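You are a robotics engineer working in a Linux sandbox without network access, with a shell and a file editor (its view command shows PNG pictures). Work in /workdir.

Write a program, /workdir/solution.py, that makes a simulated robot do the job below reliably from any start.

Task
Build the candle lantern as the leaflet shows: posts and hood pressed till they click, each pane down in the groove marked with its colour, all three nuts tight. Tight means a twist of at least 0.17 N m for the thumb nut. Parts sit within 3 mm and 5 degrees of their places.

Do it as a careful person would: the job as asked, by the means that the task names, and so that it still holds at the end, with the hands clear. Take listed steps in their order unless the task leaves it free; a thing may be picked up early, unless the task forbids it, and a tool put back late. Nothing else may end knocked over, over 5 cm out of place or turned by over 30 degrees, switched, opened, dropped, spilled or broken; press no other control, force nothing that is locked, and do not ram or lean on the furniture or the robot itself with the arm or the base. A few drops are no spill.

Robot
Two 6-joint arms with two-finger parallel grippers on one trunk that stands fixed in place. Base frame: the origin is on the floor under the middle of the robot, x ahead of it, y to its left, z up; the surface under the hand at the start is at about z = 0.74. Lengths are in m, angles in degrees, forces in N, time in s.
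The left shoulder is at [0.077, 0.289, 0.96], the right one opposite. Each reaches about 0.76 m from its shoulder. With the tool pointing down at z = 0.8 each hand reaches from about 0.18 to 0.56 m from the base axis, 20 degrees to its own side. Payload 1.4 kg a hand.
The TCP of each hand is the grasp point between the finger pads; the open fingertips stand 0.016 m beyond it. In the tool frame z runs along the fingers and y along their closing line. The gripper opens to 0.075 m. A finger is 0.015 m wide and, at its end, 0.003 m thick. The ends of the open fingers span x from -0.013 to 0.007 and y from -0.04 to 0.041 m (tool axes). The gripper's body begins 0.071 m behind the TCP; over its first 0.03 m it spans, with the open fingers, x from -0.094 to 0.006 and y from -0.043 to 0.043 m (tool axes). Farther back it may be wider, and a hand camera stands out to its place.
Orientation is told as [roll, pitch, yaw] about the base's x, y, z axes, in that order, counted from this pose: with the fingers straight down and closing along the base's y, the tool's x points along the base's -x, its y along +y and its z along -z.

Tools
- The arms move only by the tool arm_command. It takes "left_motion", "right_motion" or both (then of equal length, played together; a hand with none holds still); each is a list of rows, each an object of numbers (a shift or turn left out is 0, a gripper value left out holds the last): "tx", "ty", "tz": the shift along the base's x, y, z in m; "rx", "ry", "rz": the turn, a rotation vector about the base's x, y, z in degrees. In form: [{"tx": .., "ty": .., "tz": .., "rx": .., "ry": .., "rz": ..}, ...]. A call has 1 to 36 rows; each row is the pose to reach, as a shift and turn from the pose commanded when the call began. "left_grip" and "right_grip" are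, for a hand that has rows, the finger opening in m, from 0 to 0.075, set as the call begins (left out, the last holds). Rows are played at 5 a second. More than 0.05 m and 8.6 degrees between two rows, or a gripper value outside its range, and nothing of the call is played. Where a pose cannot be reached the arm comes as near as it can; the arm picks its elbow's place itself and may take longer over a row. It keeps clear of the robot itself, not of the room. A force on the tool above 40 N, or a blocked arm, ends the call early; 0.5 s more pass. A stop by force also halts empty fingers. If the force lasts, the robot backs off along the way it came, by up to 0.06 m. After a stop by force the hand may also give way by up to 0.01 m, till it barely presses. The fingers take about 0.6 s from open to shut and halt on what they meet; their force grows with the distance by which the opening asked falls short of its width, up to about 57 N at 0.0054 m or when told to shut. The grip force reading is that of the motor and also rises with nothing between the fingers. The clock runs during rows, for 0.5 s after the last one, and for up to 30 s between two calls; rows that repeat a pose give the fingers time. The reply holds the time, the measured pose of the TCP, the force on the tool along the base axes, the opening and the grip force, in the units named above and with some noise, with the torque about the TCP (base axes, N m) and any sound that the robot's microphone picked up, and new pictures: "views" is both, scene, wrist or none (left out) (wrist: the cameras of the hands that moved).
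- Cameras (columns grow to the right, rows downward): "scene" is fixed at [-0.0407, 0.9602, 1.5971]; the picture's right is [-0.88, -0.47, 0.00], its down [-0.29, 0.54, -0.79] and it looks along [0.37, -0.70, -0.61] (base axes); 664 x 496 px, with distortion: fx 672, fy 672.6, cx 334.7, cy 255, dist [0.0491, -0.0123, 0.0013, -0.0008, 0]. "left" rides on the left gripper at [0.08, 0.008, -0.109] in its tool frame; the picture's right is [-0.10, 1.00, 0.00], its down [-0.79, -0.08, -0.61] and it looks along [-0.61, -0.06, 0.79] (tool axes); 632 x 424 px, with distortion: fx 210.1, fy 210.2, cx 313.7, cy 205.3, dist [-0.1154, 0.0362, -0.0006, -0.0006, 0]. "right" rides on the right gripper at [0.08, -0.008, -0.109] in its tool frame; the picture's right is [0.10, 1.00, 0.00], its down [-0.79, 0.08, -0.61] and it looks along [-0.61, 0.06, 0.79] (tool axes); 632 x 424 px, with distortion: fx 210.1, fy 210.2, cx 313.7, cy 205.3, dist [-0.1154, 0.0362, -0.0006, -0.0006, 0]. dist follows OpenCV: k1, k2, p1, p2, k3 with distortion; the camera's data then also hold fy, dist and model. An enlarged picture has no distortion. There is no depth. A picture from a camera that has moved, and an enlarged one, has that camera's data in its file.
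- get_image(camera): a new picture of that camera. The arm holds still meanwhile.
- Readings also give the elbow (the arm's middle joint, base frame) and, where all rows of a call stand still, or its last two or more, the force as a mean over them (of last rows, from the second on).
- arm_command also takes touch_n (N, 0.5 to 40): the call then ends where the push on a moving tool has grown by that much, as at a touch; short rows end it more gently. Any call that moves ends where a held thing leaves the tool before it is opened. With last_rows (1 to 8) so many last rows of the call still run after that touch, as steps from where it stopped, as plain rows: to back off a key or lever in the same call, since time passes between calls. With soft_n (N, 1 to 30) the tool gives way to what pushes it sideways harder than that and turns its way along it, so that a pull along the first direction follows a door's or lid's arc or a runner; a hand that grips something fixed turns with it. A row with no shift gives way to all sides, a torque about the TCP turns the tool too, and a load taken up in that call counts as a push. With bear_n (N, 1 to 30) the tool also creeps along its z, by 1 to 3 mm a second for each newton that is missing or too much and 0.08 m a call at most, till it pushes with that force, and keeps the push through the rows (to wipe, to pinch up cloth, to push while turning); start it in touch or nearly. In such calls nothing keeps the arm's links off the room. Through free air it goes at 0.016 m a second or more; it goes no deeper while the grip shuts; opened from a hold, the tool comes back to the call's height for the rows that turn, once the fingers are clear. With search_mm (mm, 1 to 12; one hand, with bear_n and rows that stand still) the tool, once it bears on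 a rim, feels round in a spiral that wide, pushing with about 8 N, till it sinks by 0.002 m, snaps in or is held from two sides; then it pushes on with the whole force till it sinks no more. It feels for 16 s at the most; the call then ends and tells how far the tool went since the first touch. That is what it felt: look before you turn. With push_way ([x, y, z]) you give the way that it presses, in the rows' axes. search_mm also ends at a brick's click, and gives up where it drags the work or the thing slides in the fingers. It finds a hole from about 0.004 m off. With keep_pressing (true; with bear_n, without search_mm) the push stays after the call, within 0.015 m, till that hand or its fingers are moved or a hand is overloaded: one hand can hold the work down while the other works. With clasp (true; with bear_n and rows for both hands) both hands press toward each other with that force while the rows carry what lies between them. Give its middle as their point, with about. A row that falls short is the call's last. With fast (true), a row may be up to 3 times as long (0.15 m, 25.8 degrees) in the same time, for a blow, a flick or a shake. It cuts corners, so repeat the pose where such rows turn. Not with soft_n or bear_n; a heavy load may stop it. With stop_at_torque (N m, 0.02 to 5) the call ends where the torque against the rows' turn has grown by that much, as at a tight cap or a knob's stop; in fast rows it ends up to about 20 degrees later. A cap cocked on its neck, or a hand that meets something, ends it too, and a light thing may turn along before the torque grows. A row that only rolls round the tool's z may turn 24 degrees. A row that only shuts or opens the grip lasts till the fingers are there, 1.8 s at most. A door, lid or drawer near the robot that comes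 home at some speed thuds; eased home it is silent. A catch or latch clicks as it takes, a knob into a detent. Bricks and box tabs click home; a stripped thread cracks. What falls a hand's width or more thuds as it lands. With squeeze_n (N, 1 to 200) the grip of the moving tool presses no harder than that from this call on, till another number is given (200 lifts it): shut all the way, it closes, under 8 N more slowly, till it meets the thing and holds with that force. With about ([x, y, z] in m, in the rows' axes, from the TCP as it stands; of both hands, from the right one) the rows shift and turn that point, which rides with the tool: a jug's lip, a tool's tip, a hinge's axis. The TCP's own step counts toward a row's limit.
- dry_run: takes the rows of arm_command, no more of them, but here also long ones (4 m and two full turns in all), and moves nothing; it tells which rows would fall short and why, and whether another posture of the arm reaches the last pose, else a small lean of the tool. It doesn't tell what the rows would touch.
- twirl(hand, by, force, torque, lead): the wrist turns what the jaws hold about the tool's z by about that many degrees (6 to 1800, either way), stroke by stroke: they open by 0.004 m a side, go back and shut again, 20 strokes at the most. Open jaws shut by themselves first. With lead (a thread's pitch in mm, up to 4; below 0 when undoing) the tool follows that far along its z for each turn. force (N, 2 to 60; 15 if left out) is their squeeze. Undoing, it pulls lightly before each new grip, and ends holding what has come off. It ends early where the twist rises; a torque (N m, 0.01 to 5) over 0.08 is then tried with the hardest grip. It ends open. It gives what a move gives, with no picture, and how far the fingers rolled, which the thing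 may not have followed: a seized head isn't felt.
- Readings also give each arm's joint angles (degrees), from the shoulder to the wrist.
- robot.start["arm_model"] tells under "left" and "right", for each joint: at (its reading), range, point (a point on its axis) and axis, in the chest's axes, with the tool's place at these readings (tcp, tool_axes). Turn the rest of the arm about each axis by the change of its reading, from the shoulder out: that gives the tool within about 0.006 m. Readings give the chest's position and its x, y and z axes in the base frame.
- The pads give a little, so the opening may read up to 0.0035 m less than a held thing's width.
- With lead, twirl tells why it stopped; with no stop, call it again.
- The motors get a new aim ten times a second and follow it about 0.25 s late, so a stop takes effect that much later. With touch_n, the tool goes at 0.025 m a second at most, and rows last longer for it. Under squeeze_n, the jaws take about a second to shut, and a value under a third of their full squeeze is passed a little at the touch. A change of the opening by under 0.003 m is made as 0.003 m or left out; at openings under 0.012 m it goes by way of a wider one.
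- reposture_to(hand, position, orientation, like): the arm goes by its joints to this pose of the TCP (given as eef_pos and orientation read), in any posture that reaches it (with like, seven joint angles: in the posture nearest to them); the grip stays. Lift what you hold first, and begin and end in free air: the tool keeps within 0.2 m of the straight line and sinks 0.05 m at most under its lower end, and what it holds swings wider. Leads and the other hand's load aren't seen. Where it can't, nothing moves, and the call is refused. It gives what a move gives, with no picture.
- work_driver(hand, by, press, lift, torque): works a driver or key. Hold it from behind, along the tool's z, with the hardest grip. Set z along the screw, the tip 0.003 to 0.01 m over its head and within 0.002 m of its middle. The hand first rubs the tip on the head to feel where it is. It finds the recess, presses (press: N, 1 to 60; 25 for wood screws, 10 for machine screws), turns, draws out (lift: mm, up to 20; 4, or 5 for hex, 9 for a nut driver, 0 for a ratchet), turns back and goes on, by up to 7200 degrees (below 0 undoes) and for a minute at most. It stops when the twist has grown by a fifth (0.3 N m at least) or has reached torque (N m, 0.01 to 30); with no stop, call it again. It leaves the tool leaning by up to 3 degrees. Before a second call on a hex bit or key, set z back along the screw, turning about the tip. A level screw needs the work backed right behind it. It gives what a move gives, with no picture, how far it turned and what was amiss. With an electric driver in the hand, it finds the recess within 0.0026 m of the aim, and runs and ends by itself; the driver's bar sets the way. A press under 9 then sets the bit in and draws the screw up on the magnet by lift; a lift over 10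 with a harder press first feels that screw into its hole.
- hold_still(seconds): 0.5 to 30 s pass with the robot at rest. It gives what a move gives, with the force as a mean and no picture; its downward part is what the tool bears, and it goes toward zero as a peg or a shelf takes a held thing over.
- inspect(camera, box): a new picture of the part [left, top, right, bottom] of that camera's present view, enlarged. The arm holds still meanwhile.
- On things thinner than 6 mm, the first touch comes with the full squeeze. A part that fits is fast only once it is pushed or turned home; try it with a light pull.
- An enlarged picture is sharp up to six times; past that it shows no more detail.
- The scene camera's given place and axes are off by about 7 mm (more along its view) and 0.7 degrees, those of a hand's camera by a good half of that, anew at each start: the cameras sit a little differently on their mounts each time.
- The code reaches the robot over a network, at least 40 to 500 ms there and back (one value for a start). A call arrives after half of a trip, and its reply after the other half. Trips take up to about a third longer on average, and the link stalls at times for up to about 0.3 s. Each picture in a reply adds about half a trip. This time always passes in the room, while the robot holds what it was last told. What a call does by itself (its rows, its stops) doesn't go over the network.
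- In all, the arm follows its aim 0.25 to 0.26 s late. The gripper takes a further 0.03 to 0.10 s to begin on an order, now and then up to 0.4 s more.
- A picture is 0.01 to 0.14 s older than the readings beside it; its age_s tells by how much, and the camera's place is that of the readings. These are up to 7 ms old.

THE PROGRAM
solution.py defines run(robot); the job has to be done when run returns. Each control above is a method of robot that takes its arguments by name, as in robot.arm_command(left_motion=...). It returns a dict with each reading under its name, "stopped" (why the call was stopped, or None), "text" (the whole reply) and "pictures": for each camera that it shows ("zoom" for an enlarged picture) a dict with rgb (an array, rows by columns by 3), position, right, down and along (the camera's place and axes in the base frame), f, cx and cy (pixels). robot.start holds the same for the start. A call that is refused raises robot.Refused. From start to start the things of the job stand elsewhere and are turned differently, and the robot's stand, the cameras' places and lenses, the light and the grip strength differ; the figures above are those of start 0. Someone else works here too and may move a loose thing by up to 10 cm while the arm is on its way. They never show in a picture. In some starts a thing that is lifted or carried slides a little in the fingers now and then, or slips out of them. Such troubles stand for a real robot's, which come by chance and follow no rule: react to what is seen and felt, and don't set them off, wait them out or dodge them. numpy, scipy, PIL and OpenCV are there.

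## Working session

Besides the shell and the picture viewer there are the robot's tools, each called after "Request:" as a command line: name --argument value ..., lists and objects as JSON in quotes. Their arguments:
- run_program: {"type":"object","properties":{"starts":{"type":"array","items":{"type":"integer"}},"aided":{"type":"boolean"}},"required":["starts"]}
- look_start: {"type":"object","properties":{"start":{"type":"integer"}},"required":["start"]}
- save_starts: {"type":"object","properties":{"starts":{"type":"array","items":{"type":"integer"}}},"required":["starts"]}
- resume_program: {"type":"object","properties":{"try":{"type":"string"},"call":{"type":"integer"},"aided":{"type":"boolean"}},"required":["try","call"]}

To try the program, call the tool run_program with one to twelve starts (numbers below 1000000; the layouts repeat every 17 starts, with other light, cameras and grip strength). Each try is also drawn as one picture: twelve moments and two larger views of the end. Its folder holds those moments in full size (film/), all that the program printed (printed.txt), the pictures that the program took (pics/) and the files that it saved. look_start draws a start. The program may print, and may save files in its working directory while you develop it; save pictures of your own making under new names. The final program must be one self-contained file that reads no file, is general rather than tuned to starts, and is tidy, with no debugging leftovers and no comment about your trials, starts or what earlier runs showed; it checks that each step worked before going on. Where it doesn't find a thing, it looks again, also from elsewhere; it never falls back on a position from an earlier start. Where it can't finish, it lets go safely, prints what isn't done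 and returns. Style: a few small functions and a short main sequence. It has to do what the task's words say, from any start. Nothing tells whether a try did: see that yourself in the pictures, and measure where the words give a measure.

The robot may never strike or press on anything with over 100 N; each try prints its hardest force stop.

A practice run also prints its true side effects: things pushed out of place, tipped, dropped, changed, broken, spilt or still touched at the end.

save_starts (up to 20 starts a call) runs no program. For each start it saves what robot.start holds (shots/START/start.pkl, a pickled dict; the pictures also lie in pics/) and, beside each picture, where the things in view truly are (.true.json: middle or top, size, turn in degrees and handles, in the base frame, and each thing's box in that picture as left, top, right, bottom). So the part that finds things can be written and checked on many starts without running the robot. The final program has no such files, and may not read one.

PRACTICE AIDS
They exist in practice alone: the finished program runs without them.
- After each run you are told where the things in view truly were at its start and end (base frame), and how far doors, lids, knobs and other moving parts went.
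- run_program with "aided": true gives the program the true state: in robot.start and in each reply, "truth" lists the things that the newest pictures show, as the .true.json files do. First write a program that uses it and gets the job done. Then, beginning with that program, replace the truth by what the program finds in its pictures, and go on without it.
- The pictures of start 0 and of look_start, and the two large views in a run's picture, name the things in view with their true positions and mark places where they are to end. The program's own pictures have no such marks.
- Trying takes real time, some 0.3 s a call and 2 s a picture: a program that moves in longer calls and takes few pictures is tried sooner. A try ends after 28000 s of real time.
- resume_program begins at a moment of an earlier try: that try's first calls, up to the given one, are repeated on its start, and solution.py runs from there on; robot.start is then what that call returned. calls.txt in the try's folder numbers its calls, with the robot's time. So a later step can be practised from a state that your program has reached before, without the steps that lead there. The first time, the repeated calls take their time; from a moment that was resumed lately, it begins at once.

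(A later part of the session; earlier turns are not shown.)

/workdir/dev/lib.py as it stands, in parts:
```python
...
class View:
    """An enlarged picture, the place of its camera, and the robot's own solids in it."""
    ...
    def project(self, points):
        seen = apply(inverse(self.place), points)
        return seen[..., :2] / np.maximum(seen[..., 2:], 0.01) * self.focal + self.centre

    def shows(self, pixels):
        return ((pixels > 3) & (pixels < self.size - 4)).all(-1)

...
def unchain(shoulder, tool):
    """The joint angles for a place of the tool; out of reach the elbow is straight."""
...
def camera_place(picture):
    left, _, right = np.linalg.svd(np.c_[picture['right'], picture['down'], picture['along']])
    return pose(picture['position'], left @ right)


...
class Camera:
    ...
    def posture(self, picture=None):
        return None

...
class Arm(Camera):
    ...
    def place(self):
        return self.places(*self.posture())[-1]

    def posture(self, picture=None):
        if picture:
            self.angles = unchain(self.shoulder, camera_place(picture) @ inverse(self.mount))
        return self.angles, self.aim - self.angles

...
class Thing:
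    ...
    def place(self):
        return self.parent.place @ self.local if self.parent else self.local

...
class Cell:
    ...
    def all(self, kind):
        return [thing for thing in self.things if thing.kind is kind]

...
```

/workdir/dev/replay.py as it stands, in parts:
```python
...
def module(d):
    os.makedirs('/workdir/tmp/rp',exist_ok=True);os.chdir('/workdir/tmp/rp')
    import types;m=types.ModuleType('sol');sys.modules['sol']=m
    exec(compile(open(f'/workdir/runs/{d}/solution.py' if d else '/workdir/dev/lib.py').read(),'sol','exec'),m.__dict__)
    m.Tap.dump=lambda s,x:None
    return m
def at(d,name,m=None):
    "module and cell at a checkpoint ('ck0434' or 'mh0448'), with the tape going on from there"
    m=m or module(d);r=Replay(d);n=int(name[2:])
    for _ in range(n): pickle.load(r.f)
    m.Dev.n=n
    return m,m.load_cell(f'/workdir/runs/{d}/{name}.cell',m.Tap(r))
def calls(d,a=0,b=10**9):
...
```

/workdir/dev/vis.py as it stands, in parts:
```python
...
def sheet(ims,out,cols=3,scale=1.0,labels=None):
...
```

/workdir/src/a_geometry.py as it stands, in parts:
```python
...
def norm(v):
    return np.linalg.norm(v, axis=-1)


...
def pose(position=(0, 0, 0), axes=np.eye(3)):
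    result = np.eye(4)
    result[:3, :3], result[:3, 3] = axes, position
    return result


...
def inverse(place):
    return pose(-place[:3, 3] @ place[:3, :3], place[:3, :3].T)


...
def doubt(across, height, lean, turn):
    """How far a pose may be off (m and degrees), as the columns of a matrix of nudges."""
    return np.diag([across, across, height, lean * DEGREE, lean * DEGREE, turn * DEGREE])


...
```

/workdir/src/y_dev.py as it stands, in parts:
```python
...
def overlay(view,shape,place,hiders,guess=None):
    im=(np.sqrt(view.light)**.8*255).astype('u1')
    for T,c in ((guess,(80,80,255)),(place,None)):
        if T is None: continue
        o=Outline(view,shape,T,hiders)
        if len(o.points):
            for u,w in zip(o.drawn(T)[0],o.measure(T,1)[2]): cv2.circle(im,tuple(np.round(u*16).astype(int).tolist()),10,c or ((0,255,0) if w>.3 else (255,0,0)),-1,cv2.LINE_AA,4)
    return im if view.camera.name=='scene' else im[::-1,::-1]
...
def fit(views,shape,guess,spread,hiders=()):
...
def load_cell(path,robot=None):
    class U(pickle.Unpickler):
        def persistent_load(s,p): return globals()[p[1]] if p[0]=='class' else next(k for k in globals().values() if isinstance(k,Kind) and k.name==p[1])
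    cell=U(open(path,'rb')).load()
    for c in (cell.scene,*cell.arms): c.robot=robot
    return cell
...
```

```bash
cd /workdir/dev && python3 - <<'E'
import cv2,vis
ims=[]
L=[(6,69),(6,446),(6,490),(12,681),(12,702),(12,708),(4,636),(8,520),(8,617)]
for s,n in L: ims.append(cv2.imread(f'/workdir/runs/019_start{s}/fits/{n:03d}.jpg')[...,::-1])
vis.sheet(ims,'a.png',3,0.8,[f'{a}:{b}' for a,b in L])
E
```

```text
(no output)
```

View /workdir/tmp/a.png

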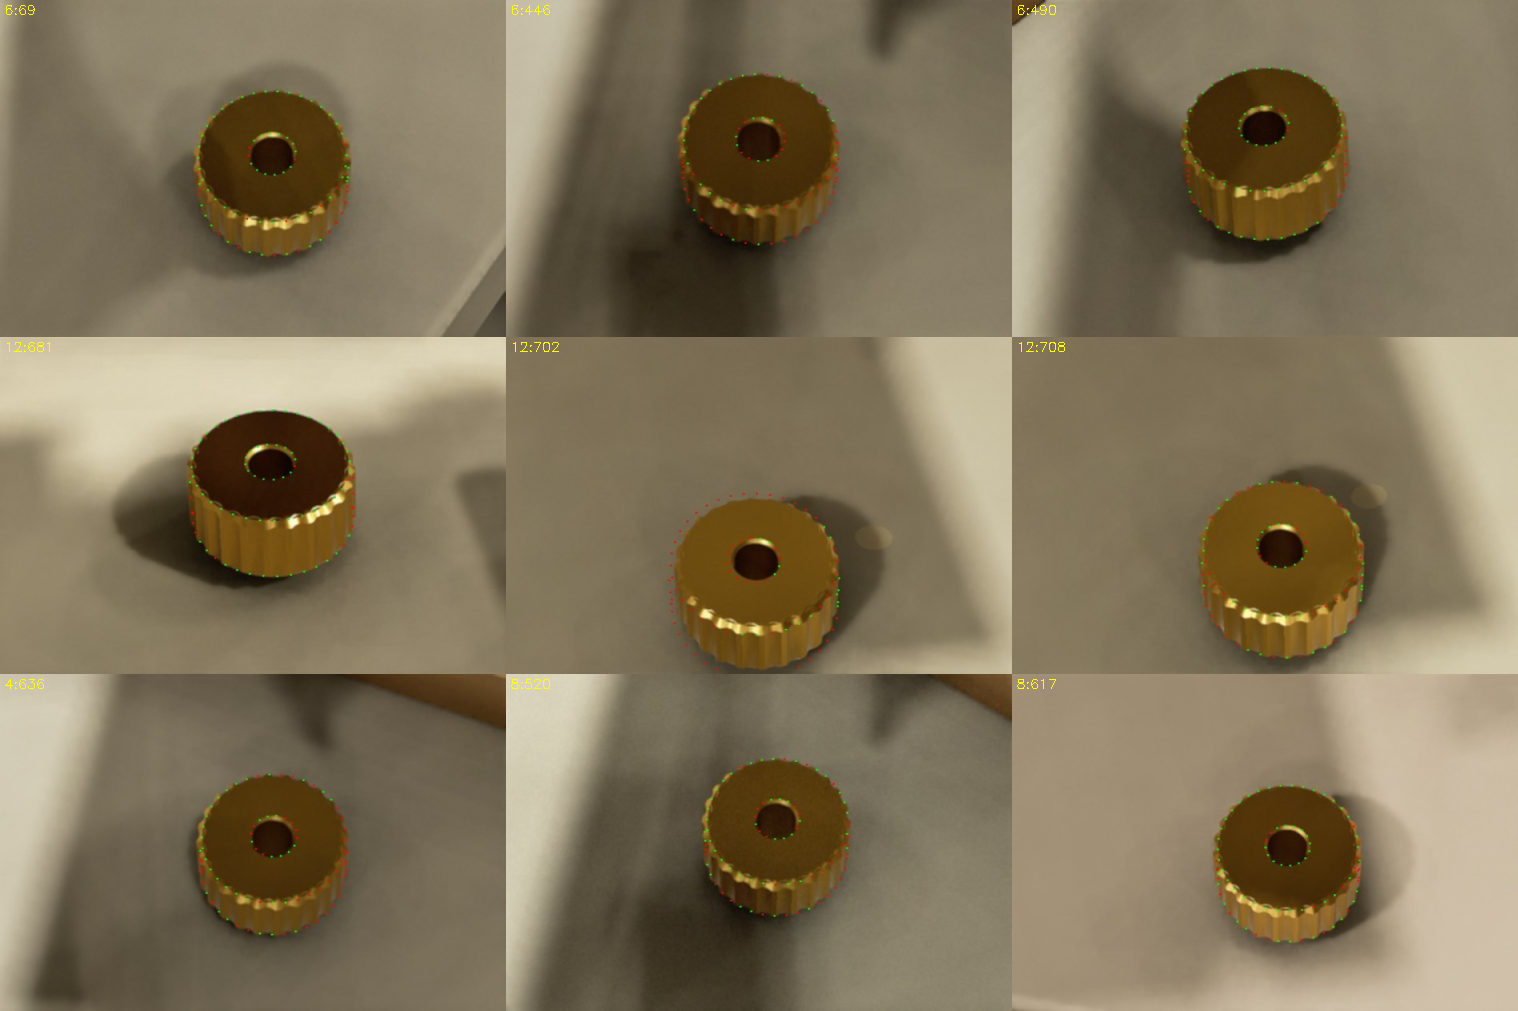

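```bash
cd /workdir/runs && awk '/\[c(99[8-9]|10[0-2][0-9]) /' 019_start12/log.txt | grep -v "TEXT \['stops" | cut -c1-190 | head -48; grep "nut" 019_start12/log.txt | grep -v "measure\|MISHAP" | cut -c1-140 | head -50
```

```text
[c998 1582s cpu200]     glide left miss [ 0.06  0.44 -0.81  0.76 -0.03  0.23] lead [-0.4  1.  -1.   1.   0.2 -0.8] mm [ 0.3 -0.7  0.2] w 0.00
[c999 1582s cpu200]   fit#699 register base left q=0.70 at [0.3917 0.04   0.7399] d [-0.9 -1.3 -0.3] [-0.1  0.5 -0.1]
[c999 1582s cpu200]   fit#700 measure nut left q=0.68 at [ 0.3972 -0.0327  0.8784] d [-0.2 -0.  -0.1] [ 0.2 -0.1 -0. ]
[c999 1582s cpu200]   fit#701 measure nut left q=0.70 at [ 0.3972 -0.0326  0.8782] d [-0.2  0.1 -0.3] [ 1.4 -0.8 -0. ]
[c999 1582s cpu200]     off [ 0.  -0.2 -0.1] [ 0.1  0.2 -0. ]
[c999 1582s cpu200] TIGHT after 2256 height -0.1
[c999 1582s cpu200] CHECKPOINT 999 nut
[c999 1582s cpu200] PLAN nut 0.20341915532301538 18
[c999 1582s cpu200] WAY nut 0.20341915532301538 left 18
[c999 1582s cpu201] travel left cost 0.39 rows 34 of 8
[c1000 1592s cpu201]     glide left miss [ 0.06 -1.43  0.71 -0.16 -0.14 -0.02] lead [-0.7  1.   1.  -1.   1.   1. ] mm [-0.4  0.5 -9.3] w 0.00
[c1001 1592s cpu202]   fit#702 grasp nut left q=0.15 at [0.5714 0.2146 0.7384] d [-12.4   1.6  -1.6] [0.1 0.1 0. ]
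[c1001 1592s cpu202] MISHAP ('nut', None, array([0.584, 0.213, 0.74 ])) Trouble('the nut is not where it was') ['persist', 'install', 'bring', 'insert', 'take', 'grasp'] [('left', 0.0448), (
[c1003 1594s cpu202]     glide left miss [-0.08  1.04 -1.41  1.08 -0.09 -0.12] lead [ 0.4 -1.  -1.   1.   0.2  0.2] mm [0.4 1.1 2.6] w 0.00
[c1003 1594s cpu202] travel left cost 0.00 rows 14 of 1
[c1004 1598s cpu202]     glide left miss [-0.29  0.44 -0.94  0.66 -0.03 -0.  ] lead [-1. -1.  1.  1. -1. -1.] mm [ 1.4  2.7 -1.6] w 0.00
[c1005 1598s cpu203]   fit#703 candidates base left q=0.56 at [0.3903 0.0428 0.7397] d [-1.7  2.8 -0.3] [0.1 0.  0.2]
[c1005 1598s cpu203] FOUND base 0.5616777983657837 None [-0.0014  0.0029 -0.0003]
[c1005 1598s cpu203] travel left cost 0.00 rows 12 of 1
[c1006 1602s cpu203]     glide left miss [ 0.49 -0.68  0.4   0.15 -0.87 -0.14] lead [-1. -1.  1. -1.  1.  1.] mm [ 1.2 -2.1 -0.3] w 0.00
[c1007 1602s cpu204]   fit#704 settle base left q=0.51 at [0.3925 0.042  0.7405] d [ 2.2 -0.8  0.5] [ 0.2 -0.1 -0.3]
[c1007 1602s cpu204] settle [0.5088 0.5475]
[c1007 1602s cpu204] travel left cost 0.00 rows 15 of 1
[c1008 1607s cpu204]     glide left miss [ 0.08 -0.56 -0.3  -0.81  0.28  0.58] lead [ 1.  1. -1.  1. -1. -1.] mm [-4.2 -1.4 -5.7] w 0.00
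[c1009 1607s cpu204]   fit#705 find_again nut left q=0.00 at [0.4543 0.0826 0.8843] d [0. 0. 0.] [0. 0. 0.]
[c1009 1607s cpu204]   fit#706 find_again nut left q=0.00 at [0.3264 0.0752 0.8843] d [0. 0. 0.] [0. 0. 0.]
[c1009 1607s cpu204]   fit#707 candidates nut left q=0.50 at [0.6    0.2079 0.7402] d [ 0.  -0.1  0.2] [-0. -0. -0.]
[c1009 1607s cpu204] FOUND nut 0.49999852949062346 None [ 0.0162 -0.0052  0.0002]
[c1009 1607s cpu204] PLAN nut 0.28382986508939423 18
[c1009 1607s cpu204] WAY nut 0.28382986508939423 left 18
[c1009 1607s cpu204] travel left cost 0.00 rows 9 of 1
[c1010 1610s cpu204]     glide left miss [ 0.12  0.57 -0.8   0.36 -0.05  0.06] lead [-1.  1.  1. -1. -1. -1.] mm [-0.8  0.1  1.6] w 0.00
[c1011 1610s cpu204]   fit#708 grasp nut left q=0.38 at [0.5904 0.2101 0.7384] d [-9.6  2.3 -1.6] [-0.   0.1 -0. ]
[c1012 1612s cpu204]     glide left miss [-0.01  0.09  0.18 -0.26  0.01  0.1 ] lead [ 0.6  1.   1.  -1.  -0.9 -0.7] mm [ 0.4 -0.3  1.9] w 0.00
[c1013 1613s cpu204]     glide left miss [-0.02 -0.18  0.69 -0.37  0.02  0.11] lead [ 0.3  1.   1.  -1.  -0.8  0.6] mm [1.9 0.  1.8] w 0.00
[c1014 1614s cpu204]     glide left miss [ 0.11 -0.14  0.15  0.23  0.09 -0.2 ] lead [-0.  -0.7  1.  -1.  -0.5  1. ] mm [ 0.9 -1.9 -0.7] w 0.00
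[c1015 1616s cpu204]     glide left miss [-0.03  0.04 -0.24 -0.05 -0.04 -0.14] lead [ 1.  -1.   1.   1.   0.6 -1. ] mm [-1.7 -0.3 -1.2] w 0.00
[c1016 1617s cpu204] grasped nut 0.0237
[c1018 1620s cpu204]     glide left miss [-0.03 -0.35  0.67 -0.3   0.    0.01] lead [ 0.6 -1.  -1.   1.   0.2 -0.3] mm [ 1.  -0.2 -0.3] w 0.47
[c1018 1620s cpu205] travel left cost 0.33 rows 20 of 7
[c1019 1626s cpu205]     glide left miss [ 0.33  0.25  0.73  0.44 -0.19 -0.26] lead [-1.   0.8  1.  -1.   1.   1. ] mm [ 3.3 -5.   5.9] w 0.33
[c1019 1626s cpu205] travel right cost 0.00 rows 19 of 1
[c1020 1631s cpu205]     glide right miss [ 0.83 -0.59  0.86 -0.96 -0.31 -0.83] lead [ 1.  1.  1. -1.  1.  1.] mm [ 4.7 -5.1 -0.3] w 0.00
[c1022 1631s cpu205]   fit#709 register base left q=0.65 at [0.3923 0.0418 0.7389] d [-0.2 -0.2 -1.1] [-0.2 -0.1  0.5]
[c1022 1631s cpu205]   fit#710 register base right q=0.56 at [0.3925 0.0421 0.7397] d [0.2 0.3 0.8] [-0.1  0.2 -0.1]
[c1022 1631s cpu206]   fit#711 measure nut left+right q=0.56 at [0.4554 0.0801 0.9018] d [-0.9  0.4 -1. ] [ 0.   0.1 -0. ]
[c1022 1631s cpu206]   fit#712 measure nut left+right q=0.68 at [0.4532 0.0813 0.9033] d [-3.   1.6  0.5] [0.5 0.7 0. ]
[c1022 1631s cpu206]     off [ 0.8 -2.2 20.2] [ 0.2  0.2 -0.5]
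[c96 200s cpu40]   fit#72 candidates nut scene+scene+scene+left+right+left+right q=0.62 at [0.5838 0.213  0.7399] d [-0.2  1.  -0.1] [-0.   
[c96 200s cpu40]   fit#73 candidates nut scene+scene+scene+left+right+left+right q=0.75 at [ 0.3613 -0.0103  0.74  ] d [ 1.3  1.7 -0. ] [-0.
[c96 200s cpu41]   fit#74 candidates nut scene+scene+scene+left+right+left+right q=0.69 at [0.3339 0.123  0.7409] d [ 1.9 -1.   0.9] [-0.  -
[c96 200s cpu44] nut [ 0.3613 -0.0103  0.74  ] 0.0
[c96 200s cpu44] nut [0.3339 0.123  0.74  ] 0.1
[c96 200s cpu44] nut [0.5838 0.213  0.74  ] 0.0
[c96 200s cpu44] ASIDE nut [np.float64(0.06), np.float64(0.06), np.float64(0.09)] 10 [ 0.42 -0.38]
[c99 217s cpu45]   fit#80 grasp nut right q=0.48 at [ 0.364  -0.0116  0.7378] d [ 2.7 -1.2 -2.2] [-0.1  0.1 -0. ]
[c102 222s cpu45] grasped nut 0.0233
[c105 224s cpu45]   fit#81 see_held nut right q=0.64 at [ 0.3639 -0.0102  0.771 ] d [-0.2 -0.  -0.1] [-0.1  0.1  0. ]
[c107 233s cpu46]   fit#82 see_held nut right q=0.66 at [ 0.4219 -0.3831  0.7656] d [ 0.1  0.1 -0. ] [0.  0.1 0. ]
[c112 240s cpu48] ASIDE nut [np.float64(0.07), np.float64(0.26), np.float64(5.42)] 10 [0.44 0.18]
[c115 250s cpu48]   fit#83 grasp nut left q=0.37 at [0.3354 0.1189 0.7384] d [ 1.5 -4.1 -1.6] [0.1 0.1 0. ]
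[c120 257s cpu48] grasped nut 0.0237
[c123 260s cpu49]   fit#84 see_held nut left q=0.60 at [0.3355 0.1199 0.7703] d [ 3.  -0.9 -0.6] [-0.2 -0.5 -0. ]
[c125 264s cpu49]   fit#85 see_held nut left q=0.60 at [0.4411 0.1788 0.7666] d [ 0.6  0.1 -0.5] [ 0.  -0.2 -0. ]
[c896 1323s cpu192] PLAN nut 1.4527565524775528 34
[c896 1323s cpu192] WAY nut 1.4527565524775528 left 34
[c899 1335s cpu193]   fit#681 grasp nut left q=0.63 at [0.4344 0.1777 0.7374] d [-3.9 -1.  -2.6] [ 0.  0. -0.]
[c904 1342s cpu193] grasped nut 0.0237
[c925 1373s cpu197] SEATED nut [-0.3  0.7  0.5] 0.3
[c999 1582s cpu200] CHECKPOINT 999 nut
[c999 1582s cpu200] PLAN nut 0.20341915532301538 18
[c999 1582s cpu200] WAY nut 0.20341915532301538 left 18
[c1001 1592s cpu202]   fit#702 grasp nut left q=0.15 at [0.5714 0.2146 0.7384] d [-12.4   1.6  -1.6] [0.1 0.1 0. ]
[c1009 1607s cpu204]   fit#705 find_again nut left q=0.00 at [0.4543 0.0826 0.8843] d [0. 0. 0.] [0. 0. 0.]
[c1009 1607s cpu204]   fit#706 find_again nut left q=0.00 at [0.3264 0.0752 0.8843] d [0. 0. 0.] [0. 0. 0.]
[c1009 1607s cpu204]   fit#707 candidates nut left q=0.50 at [0.6    0.2079 0.7402] d [ 0.  -0.1  0.2] [-0. -0. -0.]
[c1009 1607s cpu204] FOUND nut 0.49999852949062346 None [ 0.0162 -0.0052  0.0002]
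[c1009 1607s cpu204] PLAN nut 0.28382986508939423 18
[c1009 1607s cpu204] WAY nut 0.28382986508939423 left 18
[c1011 1610s cpu204]   fit#708 grasp nut left q=0.38 at [0.5904 0.2101 0.7384] d [-9.6  2.3 -1.6] [-0.   0.1 -0. ]
[c1016 1617s cpu204] grasped nut 0.0237
[c1036 1643s cpu207] SEATED nut [ 0.3  0.6 -0.1] 0.2
[c1116 1860s cpu210] CHECKPOINT 1116 nut
[c1116 1860s cpu210] PLAN nut 0.1352846935937595 10
[c1116 1860s cpu210] WAY nut 0.1352846935937595 right 10
[c1119 1871s cpu211]   fit#729 grasp nut right q=0.43 at [ 0.4175 -0.3799  0.7381] d [-1.5 -0.  -1.9] [0.1 0.1 0. ]
[c1124 1877s cpu211] grasped nut 0.0233
[c1148 1906s cpu216] RIM nut 0.0055
[c1166 1919s cpu220] RIM nut 0.0055
[c1180 1932s cpu222] SEATED nut [0.3 0.7 0.4] 0.3
[c1259 2155s cpu226] CHECKPOINT 1259 nut
```

```bash
cd /workdir/dev && cat > s1.py <<'E'
from replay import *
import sys
m=module(None)
for n,name,k,r in calls('019_start12',999,1012):
    if name=='inspect':
        p=r['pictures']['zoom'];print(n,name,k['camera'],np.round(p['position'],4),np.round(p['along'],4),p.get('age_s'),[x for x in r if x!='pictures'], r.get('time_s'))
    else: print(n,name,r['time_s'],r['left_eef_pos'],r['left_orientation'],r['left_joint angles'],len(k.get('left_motion',[])))
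E
python3 s1.py
```

```text
999 inspect left [0.4595 0.0283 1.0296] [-0.4497 -0.6489 -0.6137] 0.056 ['stopped', 'text', '1.60 times; it has an f, cx and cy of its own'] None
1000 arm_command 1591.5 [0.5954, 0.1918, 0.828] [-3.3, -23.7, -1.4] [10.9, 56.3, 0.0, 56.9, 42.9, 90.6, 8.7] 36
1001 inspect left [0.4794 0.2087 0.8956] [ 0.8712 -0.1251 -0.4747] 0.042 ['stopped', 'text', '6.79 times; it has an f, cx and cy of its own'] None
1002 inspect scene [ 0.275  -0.6533  1.6365] [ 0.1494  0.5592 -0.8155] 0.037 ['stopped', 'text', '3.71 times; it has an f, cx and cy of its own'] None
1003 arm_command 1593.7 [0.5964, 0.1927, 0.8793] [-3.4, -24.5, -1.1] [10.8, 54.1, 0.0, 49.3, 51.8, 90.6, 8.8] 6
1004 arm_command 1597.6 [0.3509, 0.055, 1.0453] [-2.5, -17.6, -39.5] [39.0, 20.0, 0.0, 65.4, 77.0, 87.3, -0.5] 16
1005 inspect left [0.2755 0.1346 1.1249] [ 0.5718 -0.5922 -0.5677] 0.054 ['stopped', 'text', '2.20 times; it has an f, cx and cy of its own'] None
1006 arm_command 1602.5 [0.3084, 0.0868, 0.979] [-2.0, -57.3, -39.2] [39.9, -26.7, 0.0, 141.9, 7.5, 88.6, 0.4] 14
1007 inspect left [0.2116 0.1814 0.9706] [ 0.7145 -0.6945  0.0858] 0.045 ['stopped', 'text', '1.78 times; it has an f, cx and cy of its own'] None
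1008 arm_command 1607.0 [0.5354, 0.2051, 0.9899] [-2.4, -20.5, -11.9] [10.4, 43.9, 0.0, 41.4, 74.3, 87.0, -1.4] 17
1009 inspect left [0.4281 0.241  1.0648] [ 0.8105 -0.2662 -0.5219] 0.037 ['stopped', 'text', '1.96 times; it has an f, cx and cy of its own'] None
1010 arm_command 1610.1 [0.6116, 0.1864, 0.8392] [-1.5, -25.4, -17.2] [10.9, 60.2, 0.0, 47.2, 47.5, 85.8, -5.7] 11
1011 inspect left [0.5015 0.2322 0.9036] [ 0.8251 -0.3384 -0.4524] 0.032 ['stopped', 'text', '6.74 times; it has an f, cx and cy of its own'] None
1012 arm_command 1612.0 [0.6026, 0.1894, 0.7894] [-1.6, -25.1, -17.1] [10.7, 60.3, 0.0, 58.4, 36.5, 85.6, -5.9] 5
```

```bash
cd /workdir/dev && cat > s2.py <<'E'
# how far the arm has moved between a move's reply and the next picture
from replay import *
import sys
m=module(None);D=m.DEGREE
out={}
for s in (0,1,2,4,6,7,8,9,10,11,12,13):
    d=f'019_start{s}';rows=[];last={}
    for n,name,k,r in calls(d):
        if n==0:
            sh={a:m.pose(np.add(r['chest position'],(0.06,0.3*sd,0)).round(3)) for a,sd in(('left',1),('right',-1))}
            tool=lambda r,a:m.pose(r[a+'_eef_pos'],m.Rotation.from_euler('xyz',r[a+'_orientation'],degrees=True).as_matrix()@m.DOWN)
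            mount={a:m.inverse(tool(r,a))@m.camera_place(r['pictures'][a]) for a in sh}
        elif name=='arm_command':
            a='left' if 'left_motion' in k else 'right';last={a:(n,tool(r,a),len(k[a+'_motion']))}
        elif name=='inspect' and k['camera'] in last:
            a=k['camera'];n0,T,nr=last.pop(a);T2=m.camera_place(r['pictures']['zoom'])@m.inverse(mount[a])
            rows.append((n,n-n0,nr,*(1e3*(T2-T)[:3,3]),*((m.unchain(sh[a],T2)-m.unchain(sh[a],T))/D)))
    R=np.array(rows);mv=m.norm(R[:,3:6]);out[s]=R
    for big in (0,1):
        x=mv[(R[:,2]>8)==big];print(s,'long' if big else 'short',len(x),np.percentile(x,[50,90,100]).round(1),end='   ')
    print()
    for r in R[np.argsort(-mv)[:2]]: print('     ',r.round(2))
E
python3 s2.py
```

```text
0 short 116 [0.6 1.3 1.8]   0 long 121 [0.6 1.  1.7]   
      [1121.      1.      5.      0.59    1.67   -0.1     0.27    0.02   -0.01    0.19    0.01   -0.29]
      [722.     1.    18.    -0.45   1.67  -0.05   0.17  -0.2    0.28   0.07  -0.13  -0.23]
1 short 139 [0.6 0.9 1.9]   1 long 121 [0.5 0.9 1.8]   
      [261.     1.     5.     0.24   0.87   1.72   0.     0.01  -0.37   0.24   0.15   0.04]
      [593.     1.     3.    -0.27   0.8   -1.73   0.09  -0.22   0.76  -0.39  -0.06  -0.08]
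2 short 38 [0.5 0.8 1. ]   2 long 100 [0.4 0.8 2. ]   
      [16.    1.   16.    1.19  0.01  1.67  0.13  0.09 -0.32  0.03 -0.27 -0.11]
      [129.     1.    23.    -0.91  -1.19  -1.18  -0.01   0.     0.28  -0.04  -0.11  -0.01]
4 short 134 [0.4 1.  2.3]   4 long 116 [0.5 0.9 1.6]   
      [173.     1.     4.     1.4   -0.06   1.81  -0.17  -0.1   -0.21   0.14   0.19   0.07]
      [765.     1.     5.    -0.78  -1.04   1.33  -0.17   0.01  -0.33   0.35  -0.03   0.12]
6 short 94 [0.5 1.1 1.6]   6 long 98 [0.5 1.  1.6]   
      [1064.      1.      5.      1.63    0.09   -0.13    0.14    0.31   -0.41    0.15    0.03   -0.18]
      [135.     1.    25.     1.24   0.8   -0.58   0.13   0.24  -0.29   0.09   0.01  -0.18]
7 short 4 [0.6 1.  1.1]   7 long 196 [0.5 1.  1.4]   
      [463.     1.    12.     1.38  -0.22  -0.01   0.06   0.28  -0.38   0.02  -0.1    0.02]
      [132.     1.    24.     1.32   0.05  -0.32   0.08   0.32  -0.49   0.04  -0.04  -0.01]
8 short 123 [0.4 0.7 1.2]   8 long 110 [0.4 0.7 0.9]   
      [1228.      1.      5.      1.11    0.41    0.13    0.16    0.12   -0.19    0.07    0.01   -0.1 ]
      [601.     1.     4.     0.68   0.95  -0.13   0.13  -0.01   0.05  -0.07   0.03  -0.03]
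9 short 14 [0.6 0.8 1. ]   9 long 48 [0.5 1.1 1.6]   
      [23.    1.   13.    0.94  1.26 -0.3   0.16  0.51 -0.86  0.61  0.03 -0.3 ]
      [143.     1.    20.     0.45   1.28  -0.26   0.16   0.16  -0.23   0.26  -0.03  -0.23]Traceback (most recent call last):
  File "/workdir/dev/s2.py", line 20, in <module>
    x=mv[(R[:,2]>8)==big];print(s,'long' if big else 'short',len(x),np.percentile(x,[50,90,100]).round(1),end='   ')
                                                                    ~~~~~~~~~~~~~^^^^^^^^^^^^^^^
    return _quantile_unchecked(
        a, q, axis, out, overwrite_input, method, keepdims, weights)
    return _ureduce(a,
                    func=_quantile_ureduce_func,
    ...<5 lines>...
                    overwrite_input=overwrite_input,
                    method=method)
    r = func(a, **kwargs)
    result = _quantile(arr,
                       quantiles=q,
    ...<2 lines>...
                       out=out,
                       weights=wgt)
    slices_having_nans = np.isnan(arr[-1, ...])
                                  ~~~^^^^^^^^^
IndexError: index -1 is out of bounds for axis 0 with size 0
```

```bash
cd /workdir/runs && for s in 0 1 2 4 6 8 9 11 12 13; do echo -n "$s: "; grep -h "fit.* grasp " 019_start$s/log.txt | sed 's/.*grasp //' | tr -d '[]' | awk '{d=sqrt($9*$9+$10*$10); printf "%s%.0f ", substr($1,1,1), d} END {print ""}'; done; cd ../dev; cat > s3.py <<'E'
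from replay import *
import vis
m,cell=at('019_start12','mh1001') if 0 else (module('019_start12'),None)
cell=m.load_cell('/workdir/runs/019_start12/ck0999.cell')
nut=[t for t in cell.all(m.NUT) if abs(t.place[0,3]-.584)<.01][0]
ims=[];lab=[]
for n,name,k,r in calls('019_start12',0,1012):
    if name=='inspect' and k['camera']=='scene':
        v=m.View(r['pictures']['zoom'],cell.scene)
        p=v.project(nut.middle)
        if v.shows(p):
            f=cell.fit(nut,[v],m.doubt(.01,.0001,.1,.1));print(n,f.quality.round(2),f.place[:3,3])
E
python3 s3.py
```

```text
0: n2 n2 n2 b1 c1 c2 s0 s1 s2 p0 p0 p1 f1 p1 p4 p1 p2 p2 p4 p3 r1 n2 n5 n1 n1 h1 
1: n2 n2 b0 c1 c1 s1 s0 s1 p1 p0 p0 f1 f0 p2 p2 p2 p2 p3 p1 p2 p3 r3 n2 n8 n3 n2 n1 h2 
2: n1 n3 n2 b1 c3 c2 c3 s1 s1 s1 p1 p1 p1 f3 
4: n2 b1 c1 c1 c1 c1 s1 s1 s2 p1 p1 p1 f0 p1 p2 p3 p1 p2 p4 p3 r1 n1 n2 n2 n1 n4 n2 n1 n6 n1 n3 n6 h2 h0 
6: n1 n2 b1 c1 c1 s1 s0 s1 p1 p2 p0 f2 p2 p4 p3 p2 p3 p4 p3 r1 n3 n1 n3 n2 n1 h1 
8: n2 n3 b1 c4 c4 c1 c0 c2 s1 s1 s0 p1 p1 p0 f2 p2 p4 p1 p1 p1 p7 p5 r2 n4 n5 n1 n1 h6 h2 
9: n0 n1 b1 c1 c2 c3 
11: n1 n1 b1 c1 c0 s1 s0 s1 p0 p1 p0 f1 p1 p2 p1 p1 p0 p1 p3 r1 n3 n2 n1 h2 h1 
12: n3 n4 b1 b1 c1 c5 s0 s1 s0 p2 p1 p1 f2 p3 p2 p4 p3 p4 p5 p4 r4 n4 n13 n10 n2 h2 h1 
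13: n3 n3 b2 c2 c7 c1 c2 s2 s2 s2 p2 p1 p2 f1 p2 
```

```bash
cd /workdir/dev; cat > s3.py <<'E'
from replay import *
import vis
m=module('019_start12')
cell=m.load_cell('/workdir/runs/019_start12/ck0999.cell')
nut=[t for t in cell.all(m.NUT) if abs(t.place[0,3]-.584)<.01][0]
cams=dict(scene=cell.scene,left=cell.arms[0],right=cell.arms[1]);ims=[];lab=[]
for n,name,k,r in calls('019_start12',0,1012):
    if name=='inspect':
        c=cams[k['camera']]
        if c is not cell.scene: c.posture(r['pictures']['zoom']);c.aim=c.angles
        v=m.View(r['pictures']['zoom'],c)
        p=v.project(nut.middle)
        if v.shows(p) and (n<100 or n>850):
            f=m.fit([v],nut.kind.shape,nut.place,m.doubt(.012,.0001,.1,.1));print(n,k['camera'],round(f.quality,2),f.place[:3,3])
            if n in(1002,1009): ims.append(m.overlay(v,nut.kind.shape,nut.place,[]));lab.append(n)
vis.sheet([np.ascontiguousarray(cv2.resize(i,(632,424))) for i in ims],'a.png',2,1,lab)
E
python3 s3.py
```

```text
Traceback (most recent call last):
  File "/workdir/dev/s3.py", line 16, in <module>
    vis.sheet([np.ascontiguousarray(cv2.resize(i,(632,424))) for i in ims],'a.png',2,1,lab)
    ~~~~~~~~~^^^^^^^^^^^^^^^^^^^^^^^^^^^^^^^^^^^^^^^^^^^^^^^^^^^^^^^^^^^^^^^^^^^^^^^^^^^^^^
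  File "/workdir/dev/vis.py", line 5, in sheet
    h=max(i.shape[0] for i in ims);w=max(i.shape[1] for i in ims)
ValueError: max() iterable argument is empty
```

View /workdir/tmp/a.png

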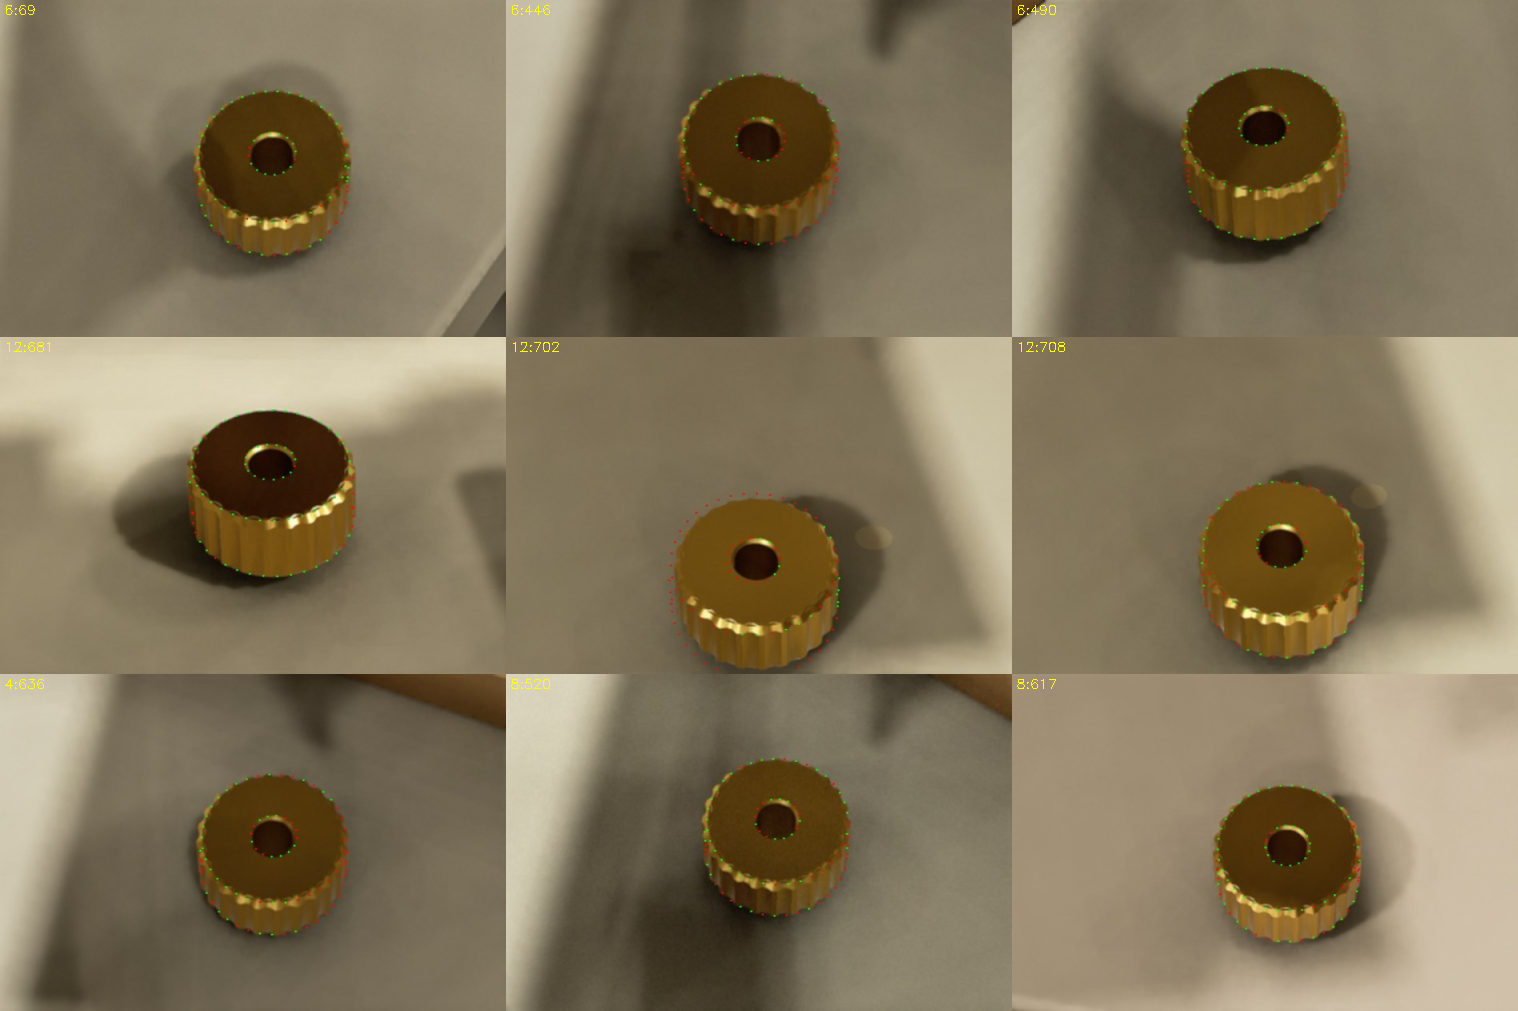

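```bash
cd /workdir/dev; cat >> replay.py <<'E'
def zoom(r):
    p=dict(r['pictures']['zoom']);p['rgb']=cv2.imdecode(p['rgb'],1);return p
E
sed -i "s/v=m.View(r\['pictures'\]\['zoom'\],c)/v=m.View(zoom(r),c)/" s3.py; python3 s3.py
```

```text
5 scene 0.78 [0.5841 0.2132 0.74  ]
6 scene 0.76 [0.5839 0.2133 0.74  ]
9 left 0.66 [0.5789 0.2121 0.74  ]
13 scene 0.13 [0.5486 0.203  0.74  ]
14 scene 0.12 [0.5629 0.249  0.74  ]
18 left 0.65 [0.583  0.2088 0.74  ]
21 left 0.71 [0.5844 0.2106 0.74  ]
23 left 0.76 [0.5837 0.2087 0.74  ]
25 left 0.74 [0.5841 0.2125 0.74  ]
29 left 0.72 [0.5851 0.2084 0.74  ]
31 left 0.64 [0.5855 0.2149 0.74  ]
33 left 0.64 [0.5839 0.2069 0.74  ]
35 left 0.75 [0.5851 0.2097 0.74  ]
37 left 0.73 [0.585  0.2125 0.74  ]
41 left 0.75 [0.586  0.2089 0.74  ]
47 right 0.76 [0.5837 0.2103 0.74  ]
50 right 0.75 [0.5855 0.209  0.74  ]
52 right 0.74 [0.5854 0.2109 0.74  ]
62 right 0.75 [0.5852 0.2086 0.74  ]
64 right 0.76 [0.5861 0.2084 0.74  ]
68 right 0.77 [0.5829 0.2118 0.74  ]
72 right 0.73 [0.5835 0.2112 0.74  ]
75 left 0.67 [0.5817 0.2076 0.74  ]
86 scene 0.77 [0.584 0.213 0.74 ]
87 scene 0.76 [0.584  0.2132 0.74  ]
90 left 0.7 [0.579  0.2109 0.74  ]
94 left 0.7 [0.5839 0.2144 0.74  ]
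852 left 0.26 [0.5625 0.1904 0.74  ]
853 right 0.76 [0.5825 0.2115 0.74  ]
856 left 0.25 [0.6057 0.2143 0.74  ]
857 right 0.81 [0.5828 0.2116 0.74  ]
859 left 0.24 [0.6093 0.2173 0.74  ]
867 left 0.69 [0.5822 0.2084 0.74  ]
881 right 0.28 [0.5948 0.214  0.74  ]
882 left 0.73 [0.5854 0.2068 0.74  ]
884 right 0.3 [0.5969 0.2073 0.74  ]
885 left 0.73 [0.5855 0.2069 0.74  ]
887 right 0.31 [0.583  0.1978 0.74  ]
895 right 0.5 [0.5865 0.2078 0.74  ]
911 right 0.17 [0.5986 0.2747 0.74  ]
914 right 0.22 [0.5997 0.2776 0.74  ]
917 right 0.22 [0.5391 0.1821 0.74  ]
925 right 0.33 [0.5934 0.2823 0.74  ]
1001 left 0.14 [0.5706 0.2145 0.74  ]
1002 scene 0.66 [0.5843 0.2129 0.74  ]
1005 left 0.61 [0.5788 0.2072 0.74  ]
1009 left 0.5 [0.6001 0.2092 0.74  ]
1011 left 0.29 [0.5891 0.2097 0.74  ]
```

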